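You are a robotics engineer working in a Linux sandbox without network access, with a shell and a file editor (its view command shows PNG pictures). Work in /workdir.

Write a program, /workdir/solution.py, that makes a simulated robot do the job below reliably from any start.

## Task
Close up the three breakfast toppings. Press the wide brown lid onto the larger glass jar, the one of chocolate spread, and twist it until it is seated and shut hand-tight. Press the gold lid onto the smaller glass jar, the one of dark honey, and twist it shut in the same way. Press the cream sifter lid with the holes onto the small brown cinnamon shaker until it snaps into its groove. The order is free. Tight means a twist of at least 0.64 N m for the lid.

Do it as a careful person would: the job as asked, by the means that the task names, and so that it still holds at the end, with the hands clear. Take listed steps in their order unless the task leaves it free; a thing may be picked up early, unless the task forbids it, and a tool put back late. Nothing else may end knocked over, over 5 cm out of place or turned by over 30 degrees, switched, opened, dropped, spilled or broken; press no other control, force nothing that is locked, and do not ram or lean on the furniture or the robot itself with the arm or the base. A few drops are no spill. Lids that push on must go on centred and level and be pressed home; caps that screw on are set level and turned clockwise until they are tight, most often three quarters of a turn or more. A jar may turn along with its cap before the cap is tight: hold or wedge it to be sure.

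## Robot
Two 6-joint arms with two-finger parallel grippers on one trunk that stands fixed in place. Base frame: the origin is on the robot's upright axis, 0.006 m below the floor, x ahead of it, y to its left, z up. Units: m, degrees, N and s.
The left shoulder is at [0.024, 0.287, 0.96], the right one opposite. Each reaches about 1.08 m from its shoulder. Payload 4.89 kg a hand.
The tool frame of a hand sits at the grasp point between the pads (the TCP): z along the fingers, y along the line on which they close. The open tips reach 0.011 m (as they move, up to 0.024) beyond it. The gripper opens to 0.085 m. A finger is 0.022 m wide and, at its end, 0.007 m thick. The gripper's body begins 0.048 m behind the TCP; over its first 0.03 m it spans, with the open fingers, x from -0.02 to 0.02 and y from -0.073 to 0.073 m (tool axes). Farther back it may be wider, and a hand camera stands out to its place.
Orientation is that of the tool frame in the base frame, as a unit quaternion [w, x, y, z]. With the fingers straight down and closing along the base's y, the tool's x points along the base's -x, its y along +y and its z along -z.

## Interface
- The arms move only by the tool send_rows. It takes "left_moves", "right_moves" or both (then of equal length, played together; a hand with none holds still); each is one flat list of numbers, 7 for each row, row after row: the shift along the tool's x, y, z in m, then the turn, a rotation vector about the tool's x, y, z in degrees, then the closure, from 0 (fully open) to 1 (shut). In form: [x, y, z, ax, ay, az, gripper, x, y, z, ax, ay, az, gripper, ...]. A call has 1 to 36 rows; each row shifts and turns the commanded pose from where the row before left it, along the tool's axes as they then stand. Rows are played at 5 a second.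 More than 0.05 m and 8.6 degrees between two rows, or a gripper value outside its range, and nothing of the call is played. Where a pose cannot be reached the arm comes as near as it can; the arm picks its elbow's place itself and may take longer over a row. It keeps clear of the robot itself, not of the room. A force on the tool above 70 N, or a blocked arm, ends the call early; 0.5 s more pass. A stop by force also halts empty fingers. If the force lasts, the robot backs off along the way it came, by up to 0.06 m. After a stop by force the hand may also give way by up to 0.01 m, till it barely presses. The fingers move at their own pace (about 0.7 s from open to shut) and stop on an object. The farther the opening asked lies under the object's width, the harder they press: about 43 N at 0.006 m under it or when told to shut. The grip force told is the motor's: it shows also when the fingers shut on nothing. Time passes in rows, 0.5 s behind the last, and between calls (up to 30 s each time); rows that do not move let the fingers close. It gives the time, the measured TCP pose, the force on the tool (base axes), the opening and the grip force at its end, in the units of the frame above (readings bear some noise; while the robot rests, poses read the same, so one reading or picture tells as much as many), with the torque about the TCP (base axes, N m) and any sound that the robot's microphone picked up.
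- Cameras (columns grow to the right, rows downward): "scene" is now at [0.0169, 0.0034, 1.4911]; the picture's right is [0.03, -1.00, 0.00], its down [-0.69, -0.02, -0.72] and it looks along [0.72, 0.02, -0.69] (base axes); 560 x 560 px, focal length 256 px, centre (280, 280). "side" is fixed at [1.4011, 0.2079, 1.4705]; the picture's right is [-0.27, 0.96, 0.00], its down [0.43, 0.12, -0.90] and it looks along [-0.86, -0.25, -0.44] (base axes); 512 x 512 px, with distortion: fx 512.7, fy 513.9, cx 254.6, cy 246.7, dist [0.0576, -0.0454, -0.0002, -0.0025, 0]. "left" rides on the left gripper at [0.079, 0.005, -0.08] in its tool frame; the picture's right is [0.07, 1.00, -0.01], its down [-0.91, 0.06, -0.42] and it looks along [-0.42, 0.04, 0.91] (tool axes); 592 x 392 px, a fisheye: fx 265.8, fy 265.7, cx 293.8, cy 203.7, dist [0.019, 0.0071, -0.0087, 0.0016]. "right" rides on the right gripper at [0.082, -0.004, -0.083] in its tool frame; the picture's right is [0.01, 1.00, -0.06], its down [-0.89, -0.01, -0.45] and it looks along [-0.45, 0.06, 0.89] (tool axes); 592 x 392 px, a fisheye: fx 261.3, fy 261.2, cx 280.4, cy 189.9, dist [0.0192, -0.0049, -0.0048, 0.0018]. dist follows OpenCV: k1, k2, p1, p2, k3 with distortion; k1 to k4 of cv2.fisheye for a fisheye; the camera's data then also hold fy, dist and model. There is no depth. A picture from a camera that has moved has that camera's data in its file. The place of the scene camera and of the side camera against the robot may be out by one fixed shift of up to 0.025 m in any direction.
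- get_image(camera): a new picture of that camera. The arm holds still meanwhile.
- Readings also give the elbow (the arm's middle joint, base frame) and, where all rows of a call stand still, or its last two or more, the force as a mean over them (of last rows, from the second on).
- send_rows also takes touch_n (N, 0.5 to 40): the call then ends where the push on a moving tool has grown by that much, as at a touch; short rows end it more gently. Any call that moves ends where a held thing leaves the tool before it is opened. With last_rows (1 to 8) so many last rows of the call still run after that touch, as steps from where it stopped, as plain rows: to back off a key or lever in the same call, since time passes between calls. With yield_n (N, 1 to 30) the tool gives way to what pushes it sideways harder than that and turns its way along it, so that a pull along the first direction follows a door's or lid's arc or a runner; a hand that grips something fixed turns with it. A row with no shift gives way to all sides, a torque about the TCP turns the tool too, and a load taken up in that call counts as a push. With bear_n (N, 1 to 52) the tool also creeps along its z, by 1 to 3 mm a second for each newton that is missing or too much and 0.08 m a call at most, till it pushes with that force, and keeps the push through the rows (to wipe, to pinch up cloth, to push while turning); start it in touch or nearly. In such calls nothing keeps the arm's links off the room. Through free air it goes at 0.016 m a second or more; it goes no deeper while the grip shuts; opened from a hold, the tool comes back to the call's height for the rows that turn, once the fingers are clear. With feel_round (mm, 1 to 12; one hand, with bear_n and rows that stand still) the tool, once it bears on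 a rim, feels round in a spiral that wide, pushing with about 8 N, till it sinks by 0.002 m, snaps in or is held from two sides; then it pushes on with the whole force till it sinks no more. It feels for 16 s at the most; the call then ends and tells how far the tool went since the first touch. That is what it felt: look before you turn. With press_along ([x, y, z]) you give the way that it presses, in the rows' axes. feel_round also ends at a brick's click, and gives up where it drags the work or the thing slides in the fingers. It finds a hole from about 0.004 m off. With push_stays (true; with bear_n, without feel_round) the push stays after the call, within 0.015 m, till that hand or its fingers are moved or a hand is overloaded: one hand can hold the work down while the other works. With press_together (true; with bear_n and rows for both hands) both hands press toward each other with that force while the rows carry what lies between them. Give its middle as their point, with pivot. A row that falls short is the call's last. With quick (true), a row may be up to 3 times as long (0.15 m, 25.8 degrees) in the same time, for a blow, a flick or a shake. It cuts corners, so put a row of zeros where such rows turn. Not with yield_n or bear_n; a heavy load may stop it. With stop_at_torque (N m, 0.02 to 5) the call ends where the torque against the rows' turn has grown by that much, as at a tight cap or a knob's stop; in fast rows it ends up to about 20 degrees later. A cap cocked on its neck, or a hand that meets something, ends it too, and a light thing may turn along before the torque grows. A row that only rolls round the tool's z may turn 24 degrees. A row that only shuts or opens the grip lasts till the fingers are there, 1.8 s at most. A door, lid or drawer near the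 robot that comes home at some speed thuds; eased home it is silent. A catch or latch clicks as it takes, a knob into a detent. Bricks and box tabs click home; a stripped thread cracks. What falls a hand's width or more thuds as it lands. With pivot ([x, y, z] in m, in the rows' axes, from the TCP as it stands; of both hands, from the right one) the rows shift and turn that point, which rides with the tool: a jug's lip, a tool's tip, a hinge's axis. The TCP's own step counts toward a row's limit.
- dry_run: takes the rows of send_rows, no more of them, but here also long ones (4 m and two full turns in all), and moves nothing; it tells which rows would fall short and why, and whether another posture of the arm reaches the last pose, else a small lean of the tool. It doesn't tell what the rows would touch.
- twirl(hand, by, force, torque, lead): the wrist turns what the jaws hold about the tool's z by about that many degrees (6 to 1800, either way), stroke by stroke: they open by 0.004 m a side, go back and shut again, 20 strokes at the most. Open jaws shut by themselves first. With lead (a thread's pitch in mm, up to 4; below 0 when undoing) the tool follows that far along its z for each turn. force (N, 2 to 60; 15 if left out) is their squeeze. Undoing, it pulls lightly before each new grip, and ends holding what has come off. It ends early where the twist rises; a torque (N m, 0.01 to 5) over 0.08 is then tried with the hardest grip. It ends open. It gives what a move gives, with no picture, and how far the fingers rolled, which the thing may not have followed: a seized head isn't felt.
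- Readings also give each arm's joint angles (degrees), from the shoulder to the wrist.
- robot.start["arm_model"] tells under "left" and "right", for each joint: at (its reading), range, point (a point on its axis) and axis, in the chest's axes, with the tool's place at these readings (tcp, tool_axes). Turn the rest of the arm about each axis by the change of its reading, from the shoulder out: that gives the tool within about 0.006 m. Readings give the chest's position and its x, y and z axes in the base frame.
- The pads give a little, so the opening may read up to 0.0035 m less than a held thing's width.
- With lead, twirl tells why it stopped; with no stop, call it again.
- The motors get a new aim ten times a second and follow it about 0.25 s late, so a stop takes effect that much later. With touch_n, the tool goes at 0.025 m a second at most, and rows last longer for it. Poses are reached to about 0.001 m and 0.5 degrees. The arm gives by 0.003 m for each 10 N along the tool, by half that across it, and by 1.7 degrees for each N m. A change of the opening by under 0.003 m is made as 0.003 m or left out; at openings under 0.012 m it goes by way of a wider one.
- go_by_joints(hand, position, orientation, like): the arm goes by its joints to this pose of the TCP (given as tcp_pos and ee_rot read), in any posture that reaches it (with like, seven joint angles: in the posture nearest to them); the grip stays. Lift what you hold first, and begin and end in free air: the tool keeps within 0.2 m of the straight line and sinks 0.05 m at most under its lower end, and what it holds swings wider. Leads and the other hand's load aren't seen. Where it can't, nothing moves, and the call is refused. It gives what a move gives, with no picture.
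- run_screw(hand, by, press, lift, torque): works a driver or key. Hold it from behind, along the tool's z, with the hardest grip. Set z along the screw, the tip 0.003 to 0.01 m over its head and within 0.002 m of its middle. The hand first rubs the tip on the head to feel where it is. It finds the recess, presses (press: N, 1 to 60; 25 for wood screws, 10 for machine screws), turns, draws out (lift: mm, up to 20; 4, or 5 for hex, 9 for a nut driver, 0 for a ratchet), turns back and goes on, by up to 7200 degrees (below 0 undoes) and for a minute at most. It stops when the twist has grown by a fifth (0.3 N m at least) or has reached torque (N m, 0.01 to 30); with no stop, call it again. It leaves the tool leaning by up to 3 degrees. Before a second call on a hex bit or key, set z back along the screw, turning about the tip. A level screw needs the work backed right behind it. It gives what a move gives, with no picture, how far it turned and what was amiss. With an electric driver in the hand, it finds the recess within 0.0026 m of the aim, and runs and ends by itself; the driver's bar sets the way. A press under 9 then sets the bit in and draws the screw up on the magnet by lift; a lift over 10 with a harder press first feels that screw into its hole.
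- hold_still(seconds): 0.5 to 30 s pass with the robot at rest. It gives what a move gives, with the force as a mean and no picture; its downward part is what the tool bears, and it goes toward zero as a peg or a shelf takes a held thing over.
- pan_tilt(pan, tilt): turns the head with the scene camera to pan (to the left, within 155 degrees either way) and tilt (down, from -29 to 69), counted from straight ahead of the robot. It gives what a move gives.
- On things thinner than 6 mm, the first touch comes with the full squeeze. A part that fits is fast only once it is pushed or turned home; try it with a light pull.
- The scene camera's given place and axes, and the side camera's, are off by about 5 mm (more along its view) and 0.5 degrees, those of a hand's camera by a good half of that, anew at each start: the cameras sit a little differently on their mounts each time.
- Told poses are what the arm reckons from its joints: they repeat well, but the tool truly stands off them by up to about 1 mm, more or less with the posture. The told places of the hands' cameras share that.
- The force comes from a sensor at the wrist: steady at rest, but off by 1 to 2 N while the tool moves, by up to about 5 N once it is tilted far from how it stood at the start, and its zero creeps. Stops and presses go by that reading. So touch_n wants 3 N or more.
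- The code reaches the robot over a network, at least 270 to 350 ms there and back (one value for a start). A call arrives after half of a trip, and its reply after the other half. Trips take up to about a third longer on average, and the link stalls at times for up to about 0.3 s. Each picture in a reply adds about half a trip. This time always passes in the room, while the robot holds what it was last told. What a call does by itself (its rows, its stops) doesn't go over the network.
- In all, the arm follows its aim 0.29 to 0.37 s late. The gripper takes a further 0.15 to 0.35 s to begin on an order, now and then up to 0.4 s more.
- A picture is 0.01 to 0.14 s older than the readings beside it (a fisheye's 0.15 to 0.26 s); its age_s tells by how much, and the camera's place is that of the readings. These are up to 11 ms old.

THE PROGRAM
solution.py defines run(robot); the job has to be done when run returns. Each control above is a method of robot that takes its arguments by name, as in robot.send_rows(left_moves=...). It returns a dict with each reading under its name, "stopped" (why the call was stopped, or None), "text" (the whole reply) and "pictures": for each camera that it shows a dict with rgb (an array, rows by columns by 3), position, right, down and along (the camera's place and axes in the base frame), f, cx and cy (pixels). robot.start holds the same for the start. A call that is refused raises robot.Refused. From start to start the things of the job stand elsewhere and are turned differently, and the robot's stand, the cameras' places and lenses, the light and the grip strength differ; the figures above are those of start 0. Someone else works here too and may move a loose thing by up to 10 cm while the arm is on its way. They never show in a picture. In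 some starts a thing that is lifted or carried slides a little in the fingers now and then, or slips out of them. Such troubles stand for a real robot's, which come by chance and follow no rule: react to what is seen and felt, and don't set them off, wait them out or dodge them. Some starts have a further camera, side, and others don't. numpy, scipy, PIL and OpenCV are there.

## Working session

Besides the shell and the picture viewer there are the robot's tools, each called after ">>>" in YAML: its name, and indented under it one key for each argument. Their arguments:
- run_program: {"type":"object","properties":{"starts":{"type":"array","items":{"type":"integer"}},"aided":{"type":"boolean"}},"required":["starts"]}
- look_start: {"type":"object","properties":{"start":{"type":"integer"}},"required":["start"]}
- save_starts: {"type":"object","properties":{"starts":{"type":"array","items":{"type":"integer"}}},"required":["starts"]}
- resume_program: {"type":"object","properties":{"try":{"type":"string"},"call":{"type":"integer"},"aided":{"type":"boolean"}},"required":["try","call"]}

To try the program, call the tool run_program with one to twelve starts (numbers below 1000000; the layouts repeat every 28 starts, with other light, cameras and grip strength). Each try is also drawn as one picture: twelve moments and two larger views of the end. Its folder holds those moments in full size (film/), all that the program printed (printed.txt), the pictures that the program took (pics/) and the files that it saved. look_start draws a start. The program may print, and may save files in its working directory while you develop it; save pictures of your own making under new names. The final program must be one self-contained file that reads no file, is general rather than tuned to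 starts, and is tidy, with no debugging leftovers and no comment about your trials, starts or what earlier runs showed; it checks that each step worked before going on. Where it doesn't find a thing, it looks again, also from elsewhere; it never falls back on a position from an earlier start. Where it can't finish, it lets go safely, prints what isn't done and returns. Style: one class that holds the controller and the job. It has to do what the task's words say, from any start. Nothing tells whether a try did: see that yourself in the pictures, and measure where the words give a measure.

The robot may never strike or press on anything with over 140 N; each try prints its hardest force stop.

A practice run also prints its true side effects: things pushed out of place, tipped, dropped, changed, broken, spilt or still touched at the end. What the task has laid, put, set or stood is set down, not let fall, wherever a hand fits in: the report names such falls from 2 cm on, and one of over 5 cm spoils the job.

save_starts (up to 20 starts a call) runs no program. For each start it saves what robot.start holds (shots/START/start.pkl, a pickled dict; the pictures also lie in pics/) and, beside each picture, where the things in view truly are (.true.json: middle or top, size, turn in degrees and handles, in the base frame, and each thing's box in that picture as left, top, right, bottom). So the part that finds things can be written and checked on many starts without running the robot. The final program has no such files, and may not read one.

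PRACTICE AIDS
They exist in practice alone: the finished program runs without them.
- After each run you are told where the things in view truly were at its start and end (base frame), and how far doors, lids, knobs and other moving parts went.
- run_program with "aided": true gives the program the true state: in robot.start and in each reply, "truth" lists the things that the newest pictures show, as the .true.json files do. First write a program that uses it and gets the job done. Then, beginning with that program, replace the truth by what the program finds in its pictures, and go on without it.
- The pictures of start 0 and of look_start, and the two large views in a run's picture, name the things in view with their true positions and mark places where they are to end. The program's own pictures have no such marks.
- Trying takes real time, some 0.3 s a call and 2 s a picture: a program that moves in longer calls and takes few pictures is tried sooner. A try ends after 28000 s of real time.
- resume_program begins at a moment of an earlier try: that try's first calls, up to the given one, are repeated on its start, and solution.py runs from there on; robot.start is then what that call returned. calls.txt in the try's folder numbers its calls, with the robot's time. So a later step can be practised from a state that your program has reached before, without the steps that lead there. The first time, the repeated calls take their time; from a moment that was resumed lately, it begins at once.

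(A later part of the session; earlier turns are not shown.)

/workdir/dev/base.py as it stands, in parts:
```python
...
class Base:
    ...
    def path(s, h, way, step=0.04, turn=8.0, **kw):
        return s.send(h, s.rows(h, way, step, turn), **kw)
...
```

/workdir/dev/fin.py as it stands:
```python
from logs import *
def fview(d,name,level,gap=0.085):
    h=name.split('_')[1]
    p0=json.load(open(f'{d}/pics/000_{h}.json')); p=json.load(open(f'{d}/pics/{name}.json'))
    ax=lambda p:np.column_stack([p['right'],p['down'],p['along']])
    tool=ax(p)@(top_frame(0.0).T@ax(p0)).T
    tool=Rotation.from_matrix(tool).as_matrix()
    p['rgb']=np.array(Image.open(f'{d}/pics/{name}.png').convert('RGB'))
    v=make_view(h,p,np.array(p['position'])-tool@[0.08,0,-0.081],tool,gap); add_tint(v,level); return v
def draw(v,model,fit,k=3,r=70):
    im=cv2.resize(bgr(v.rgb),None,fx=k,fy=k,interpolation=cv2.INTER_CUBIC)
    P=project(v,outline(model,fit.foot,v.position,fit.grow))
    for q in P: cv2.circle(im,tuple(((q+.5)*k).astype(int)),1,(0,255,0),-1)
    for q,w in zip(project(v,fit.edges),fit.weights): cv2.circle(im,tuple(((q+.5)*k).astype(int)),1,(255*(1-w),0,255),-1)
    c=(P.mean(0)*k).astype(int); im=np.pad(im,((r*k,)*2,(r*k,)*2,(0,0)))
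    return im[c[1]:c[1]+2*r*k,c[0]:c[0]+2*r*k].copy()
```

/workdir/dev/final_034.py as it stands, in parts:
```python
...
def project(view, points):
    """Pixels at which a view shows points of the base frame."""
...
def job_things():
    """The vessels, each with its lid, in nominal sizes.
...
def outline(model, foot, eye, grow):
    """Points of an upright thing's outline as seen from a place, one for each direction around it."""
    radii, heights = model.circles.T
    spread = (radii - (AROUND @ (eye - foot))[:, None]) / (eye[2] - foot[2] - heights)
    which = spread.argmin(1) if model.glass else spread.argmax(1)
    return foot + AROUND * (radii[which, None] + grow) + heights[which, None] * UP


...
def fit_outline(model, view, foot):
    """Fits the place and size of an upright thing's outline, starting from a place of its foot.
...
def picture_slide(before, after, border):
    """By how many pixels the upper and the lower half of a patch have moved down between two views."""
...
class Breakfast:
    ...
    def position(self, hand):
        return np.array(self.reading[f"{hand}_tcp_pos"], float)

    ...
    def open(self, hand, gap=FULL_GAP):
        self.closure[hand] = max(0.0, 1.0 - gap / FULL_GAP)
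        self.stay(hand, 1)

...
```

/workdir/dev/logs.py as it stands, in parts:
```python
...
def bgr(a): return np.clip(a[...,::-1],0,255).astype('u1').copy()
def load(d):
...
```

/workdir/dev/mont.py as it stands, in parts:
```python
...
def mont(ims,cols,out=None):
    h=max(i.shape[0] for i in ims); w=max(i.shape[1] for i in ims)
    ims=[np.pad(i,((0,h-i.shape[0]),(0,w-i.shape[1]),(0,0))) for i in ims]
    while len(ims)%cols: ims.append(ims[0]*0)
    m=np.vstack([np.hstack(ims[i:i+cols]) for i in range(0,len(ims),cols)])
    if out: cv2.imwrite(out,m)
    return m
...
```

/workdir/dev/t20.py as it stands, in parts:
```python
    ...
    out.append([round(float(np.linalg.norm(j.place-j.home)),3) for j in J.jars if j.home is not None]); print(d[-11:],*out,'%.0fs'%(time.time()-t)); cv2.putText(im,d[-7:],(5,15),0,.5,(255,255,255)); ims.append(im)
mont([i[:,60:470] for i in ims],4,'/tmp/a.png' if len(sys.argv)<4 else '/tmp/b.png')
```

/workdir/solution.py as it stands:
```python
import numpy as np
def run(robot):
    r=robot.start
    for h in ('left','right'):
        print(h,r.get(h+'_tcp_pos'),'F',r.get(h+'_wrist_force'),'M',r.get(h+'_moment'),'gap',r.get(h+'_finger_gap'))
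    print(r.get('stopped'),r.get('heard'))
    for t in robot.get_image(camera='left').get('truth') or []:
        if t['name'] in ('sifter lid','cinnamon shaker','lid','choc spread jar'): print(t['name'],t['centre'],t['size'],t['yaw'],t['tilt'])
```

>>> resume_program:
  try: "034_start336009"
  call: 59
  aided: true

```text
start 336009: the program ran to its end; ended at 128 s after 1 calls; force stops 0; side effects: shaker/cap is still touched; picture: runs/036_start336009/film.png
truly, at the start (base frame, m): cinnamon shaker middle [0.49, 0.205, 0.924], turned 125.0 degrees; choc spread jar middle [0.825, -0.147, 0.956], turned 76.0 degrees; honey jar middle [0.933, -0.069, 0.949], turned 81.0 degrees; sifter lid middle [0.522, 0.335, 0.908], turned 4.0 degrees; breakfast bowl middle [0.516, 0.043, 0.934], turned -38.0 degrees; eggshell middle [0.609, 0.357, 0.913], turned 26.0 degrees; half-cup measure middle [0.678, 0.253, 0.917], turned -142.0 degrees; glass measuring jug middle [0.541, 0.45, 0.948], turned 19.0 degrees; eggshell middle [0.678, 0.405, 0.922], turned 0.0 degrees; quarter-cup measure middle [0.694, 0.098, 0.912], turned 119.0 degrees; small plastic cup middle [0.768, 0.201, 0.919], turned 8.0 degrees; blue-rimmed ramekin middle [0.848, 0.251, 0.932], turned 13.0 degrees; spoon middle [0.617, -0.128, 0.909], turned 47.0 degrees; canister lid middle [0.74, 0.571, 1.035], turned -21.0 degrees
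truly, at the end (base frame, m): cinnamon shaker middle [0.491, 0.205, 0.924], turned 125.0 degrees; choc spread jar middle [0.825, -0.147, 0.956], turned 76.0 degrees; honey jar middle [0.933, -0.069, 0.949], turned 81.0 degrees; sifter lid middle [0.49, 0.205, 0.953], turned 9.0 degrees; breakfast bowl middle [0.516, 0.043, 0.934], turned -38.0 degrees; eggshell middle [0.609, 0.357, 0.913], turned 26.0 degrees; half-cup measure middle [0.678, 0.253, 0.917], turned -142.0 degrees; quarter-cup measure middle [0.694, 0.098, 0.912], turned 119.0 degrees; glass measuring jug middle [0.541, 0.45, 0.948], turned 19.0 degrees; eggshell middle [0.678, 0.405, 0.922], turned 0.0 degrees; small plastic cup middle [0.768, 0.201, 0.919], turned 8.0 degrees; kitchen scale middle [0.622, -0.74, 0.91], turned -88.0 degrees; spoon middle [0.617, -0.128, 0.909], turned 47.0 degrees; lid middle [0.685, -0.266, 0.911], turned 7.0 degrees; blue-rimmed ramekin middle [0.848, 0.251, 0.932], turned 13.0 degrees; kitchen scale tare button middle [0.538, -0.798, 0.92], slid to -0.0 (shut 0.0, open 0.002)
truly, parts that move: kitchen scale tare button slides from 0 (shut) to 2 (open) mm: -0 at the start, -0 to -0 on the way, -0 at the end; pantry cupboard drawer slides from 0 (shut) to 445 (open) mm: 0 at the start, 0 to 0 on the way, 0 at the end; top utensil unit drawer slides from 0 (shut) to 445 (open) mm: 0 at the start, 0 to 0 on the way, 0 at the end
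left [0.4907, 0.2054, 0.9733] F [-0.6, 0.4, 0.8] M [-0.07, -0.07, 0.01] gap 0.0588
right [0.52, -0.4995, 1.1401] F [0.3, 0.3, -0.2] M [-0.05, 0.04, 0.0] gap 0.0853
stopped in row 4 (left hand): the force on the tool changed by as much as was asked; the commanded pose now lies on the row's line, as far along as the tool got None
cinnamon shaker [0.491, 0.205, 0.924] [0.063, 0.062, 0.046] 125.0 0
choc spread jar [0.825, -0.147, 0.956] [0.078, 0.078, 0.11] 76.0 0
sifter lid [0.49, 0.205, 0.953] [0.068, 0.066, 0.015] 9.0 3
lid [0.685, -0.266, 0.911] [0.074, 0.073, 0.02] 7.0 0
```

>>> resume_program:
  try: "034_start336009"
  call: 74
  aided: true

```text
start 336009: the program ran to its end; ended at 155 s after 1 calls; force stops 0; side effects: shaker/cap is still touched; picture: runs/037_start336009/film.png
truly, at the start (base frame, m): cinnamon shaker middle [0.49, 0.205, 0.924], turned 125.0 degrees; choc spread jar middle [0.825, -0.147, 0.956], turned 76.0 degrees; honey jar middle [0.933, -0.069, 0.949], turned 81.0 degrees; sifter lid middle [0.522, 0.335, 0.908], turned 4.0 degrees; breakfast bowl middle [0.516, 0.043, 0.934], turned -38.0 degrees; eggshell middle [0.609, 0.357, 0.913], turned 26.0 degrees; half-cup measure middle [0.678, 0.253, 0.917], turned -142.0 degrees; glass measuring jug middle [0.541, 0.45, 0.948], turned 19.0 degrees; eggshell middle [0.678, 0.405, 0.922], turned 0.0 degrees; quarter-cup measure middle [0.694, 0.098, 0.912], turned 119.0 degrees; small plastic cup middle [0.768, 0.201, 0.919], turned 8.0 degrees; blue-rimmed ramekin middle [0.848, 0.251, 0.932], turned 13.0 degrees; spoon middle [0.617, -0.128, 0.909], turned 47.0 degrees; canister lid middle [0.74, 0.571, 1.035], turned -21.0 degrees
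truly, at the end (base frame, m): cinnamon shaker middle [0.488, 0.204, 0.924], turned 125.0 degrees; choc spread jar middle [0.825, -0.147, 0.956], turned 76.0 degrees; honey jar middle [0.933, -0.069, 0.949], turned 81.0 degrees; sifter lid middle [0.487, 0.204, 0.954], turned 9.0 degrees; breakfast bowl middle [0.516, 0.043, 0.934], turned -38.0 degrees; eggshell middle [0.609, 0.357, 0.913], turned 26.0 degrees; half-cup measure middle [0.678, 0.253, 0.917], turned -142.0 degrees; glass measuring jug middle [0.541, 0.45, 0.948], turned 19.0 degrees; quarter-cup measure middle [0.694, 0.098, 0.912], turned 119.0 degrees; eggshell middle [0.678, 0.405, 0.922], turned 0.0 degrees; small plastic cup middle [0.768, 0.201, 0.919], turned 8.0 degrees; kitchen scale middle [0.622, -0.74, 0.91], turned -88.0 degrees; spoon middle [0.617, -0.128, 0.909], turned 47.0 degrees; lid middle [0.685, -0.266, 0.911], turned 7.0 degrees; blue-rimmed ramekin middle [0.848, 0.251, 0.932], turned 13.0 degrees; kitchen scale tare button middle [0.538, -0.798, 0.92], slid to -0.0 (shut 0.0, open 0.002)
truly, parts that move: kitchen scale tare button slides from 0 (shut) to 2 (open) mm: -0 at the start, -0 to -0 on the way, -0 at the end
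left [0.4866, 0.2049, 0.9753] F [-1.2, 0.3, 11.2] M [-0.16, -0.19, -0.01] gap 0.0585
right [0.5199, -0.4997, 1.1401] F [0.1, 0.0, -0.3] M [-0.01, 0.02, 0.0] gap 0.0853
None None
cinnamon shaker [0.488, 0.204, 0.924] [0.063, 0.062, 0.046] 125.0 0
choc spread jar [0.825, -0.147, 0.956] [0.078, 0.078, 0.11] 76.0 0
sifter lid [0.487, 0.204, 0.954] [0.068, 0.066, 0.015] 9.0 1
lid [0.685, -0.266, 0.911] [0.074, 0.073, 0.02] 7.0 0
```

```bash
cd /workdir/dev && cp final_034.py ../solution.py && md5sum ../solution.py; python - <<'E'
from fin import *
ims=[]
brown=job_things()[1].lid
for d,level,g in (('../runs/034_start201601',0.914,(0.597,-0.287)),('../runs/034_start392014',0.908,(0.556,-0.306))):
    N=[os.path.basename(f)[:-4] for f in sorted(glob.glob(d+'/pics/*right.png'))][1:]
    P=[json.load(open(f'{d}/pics/{n}.json'))['position'] for n in N]
    k=next(i for i,p in enumerate(P) if p[2]<level+0.112 and np.linalg.norm(np.subtract(p[:2],g))<0.09)
    v0=fview(d,N[k],level,0.073); fit=fit_outline(brown.looks,v0,np.r_[g,level])
    border=project(v0,outline(brown.looks,fit.foot,v0.position,0.001)); c=border.mean(0).astype(int)
    for n in N[k:k+4]:
        v=fview(d,n,level,0.073); s=picture_slide(v0,v,border); print(d[-6:],n,[int(x) for x in s],round(v.position[2]-level,3))
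        im=bgr(v.rgb)
        for q in border[::4]: cv2.circle(im,tuple(q.astype(int)),1,(0,255,0),-1)
        im=np.pad(im,((130,130),(130,130),(0,0)))[c[1]:c[1]+260,c[0]:c[0]+260].copy()
        ims.append(cv2.putText(im,f'{d[-6:]} {n[:3]} {s[0]} {s[1]}',(2,14),0,.5,(0,255,255),2))
mont(ims,4,'/tmp/c.png')
E
```

```text
1efb3b270e2be56a43b43c687ed0ba95  ../solution.py
201601 111_right [0, 0] 0.106
201601 114_right [6, 10] 0.245
201601 116_right [6, 9] 0.228
201601 118_right [6, 9] 0.21
392014 114_right [0, 0] 0.104
392014 117_right [5, 8] 0.227
392014 119_right [4, 7] 0.225
392014 121_right [4, 9] 0.197
```

View /tmp/c.png

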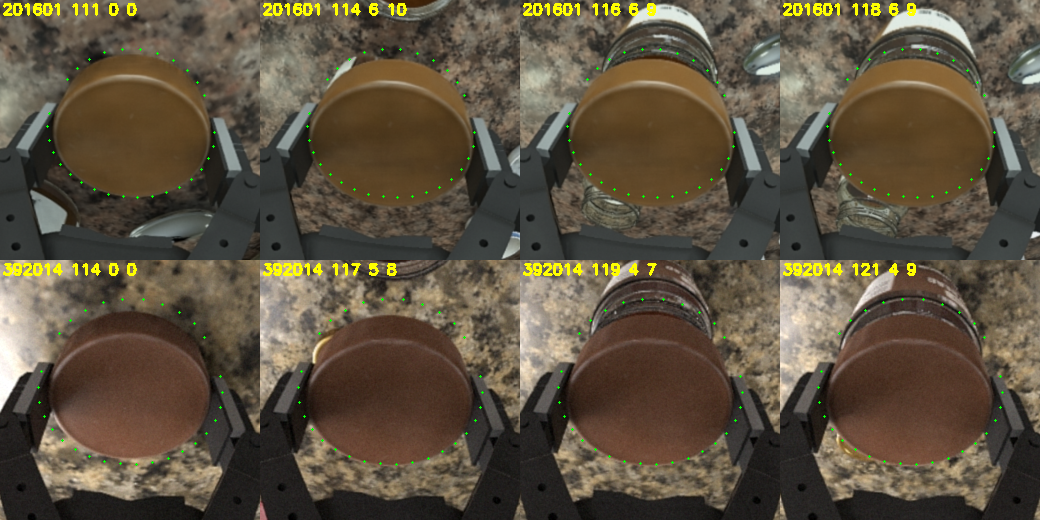

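```bash
cd /workdir/dev && python - <<'E'
from fin import *
END={112008:((.803,-.033),(.754,.086),.909),201601:((.709,-.262),(.811,-.185),.914),224003:((.447,-.241),(.671,-.243),.909),252004:((.699,-.227),(.844,-.045),.911),
280006:((.882,-.111),(.887,.07),.908),308007:((.706,-.104),(.782,.157),.914),336009:((.826,-.144),(.935,-.066),.901),364010:((.79,-.073),(.886,.046),.909),
392014:((.757,-.18),(.856,.013),.908),420017:((.76,.026),(.88,-.078),.914),448021:((.78,-.182),(.895,-.052),.909),476026:((.677,-.053),(.773,-.01),.904)}
ims=[]
for s,(c,h,z) in END.items():
    d=f'../runs/034_start{s}'; p=json.load(open(d+'/pics/000_scene.json')); H=cv2.imread(d+'/pics/000_scene.png').shape[0]
    im=cv2.imread(sorted(glob.glob(d+'/film/*.png'))[-1])[:,120:520]
    q=np.r_[(np.add(c,h)+[0.48,0.22])/3,z+0.05]-p['position']; w=q@p['along']
    u,v=(np.array([p['cx']+p['f']*(q@p['right'])/w,p['cy']+p['f']*(q@p['down'])/w])*400/H).astype(int)
    crop=cv2.resize(im[v-42:v+54,u-78:u+50],(384,288),interpolation=cv2.INTER_CUBIC)
    ims.append(cv2.putText(crop,str(s),(4,16),0,.55,(0,255,255),2))
mont(ims,4,'/tmp/b.png')
E
grep -c "Not done" ../runs/034_*/printed.txt | tr '\n' ' ' | sed 's#../runs/034_start##g; s#/printed.txt##g'; echo; cmp ../solution.py ../runs/034_start476026/solution.py && echo "solution.py is the file of run 034"; grep -n "#" ../solution.py | grep -vi -- "-----" | cut -c1-130
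```

```text
112008:0 201601:0 224003:0 252004:0 280006:0 308007:0 336009:0 364010:0 392014:0 420017:0 448021:0 476026:0 
solution.py is the file of run 034
564:# x, y of the high views that give a first measure of the counter's height
566:# x, y, height, heading, outward lean: together these views cover the counter from many sides
574:# close looks: the hands' frames and heights, and the heading at which glare hides a lid's edge
579:# the arms: TCP to wrist, the farthest reach of upper arm and forearm, and the wrists' range of roll
585:# heights over the counter
590:# grips: the opening beyond a thing's width, the width's tolerance, the TCP over the sifter's foot,
591:# and how far the fingertips reach past the lid by which a jar is carried
597:# twisting: a lid is shut once it has run down its thread and bears a twist (N m) well over 0.64
602:# planning: where both hands reach well, and the charge for moving the other jar aside
606:# patience: tries at a step, and grips on a jar in one carry
1276:        jar.tried.append(plan.frame)  # should this carry fail, the next one prefers another frame
```

View /tmp/b.png

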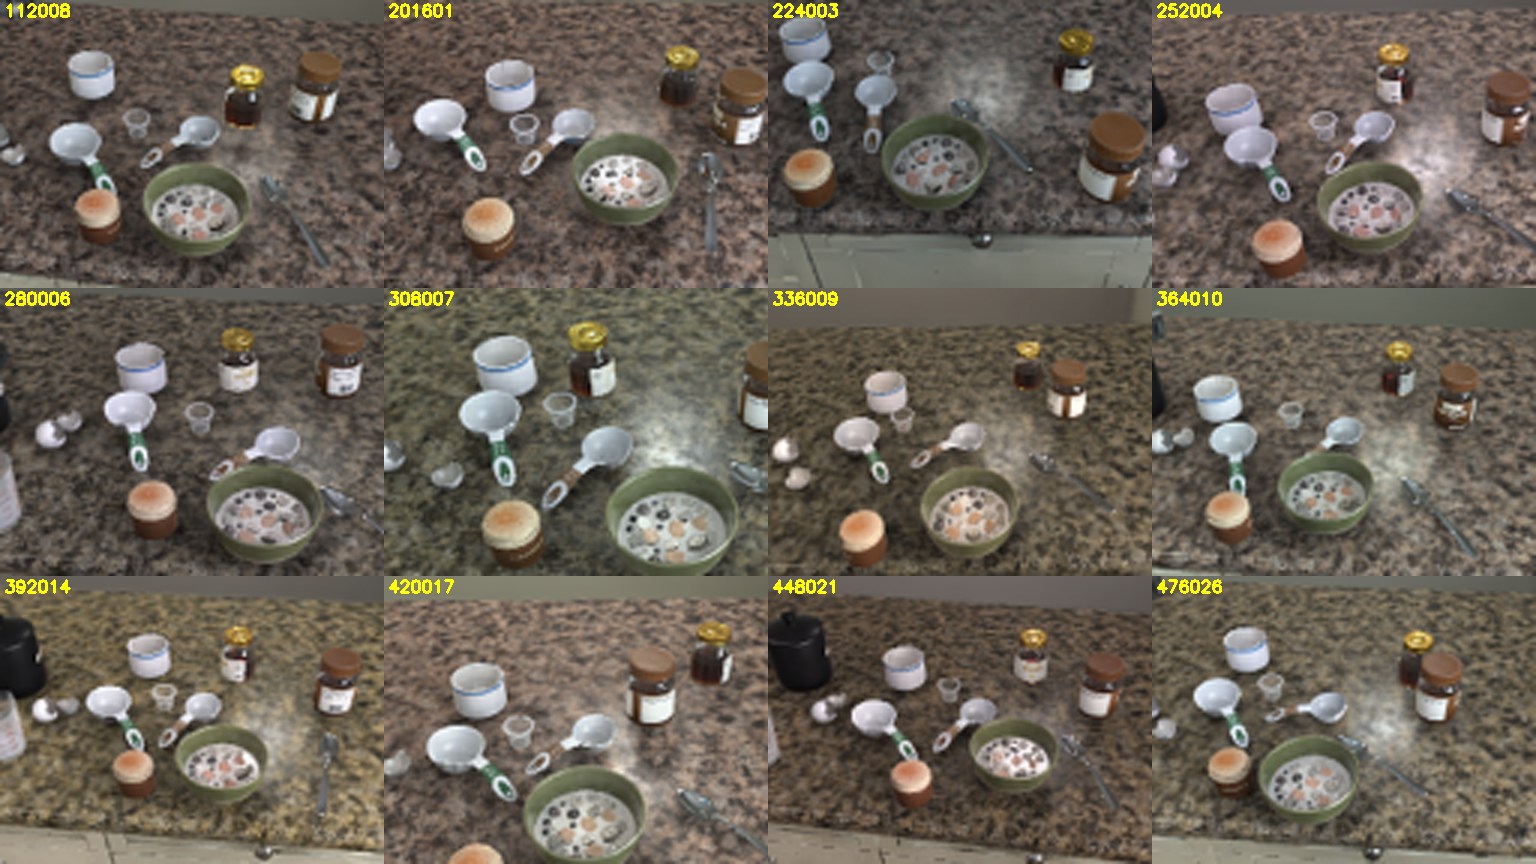

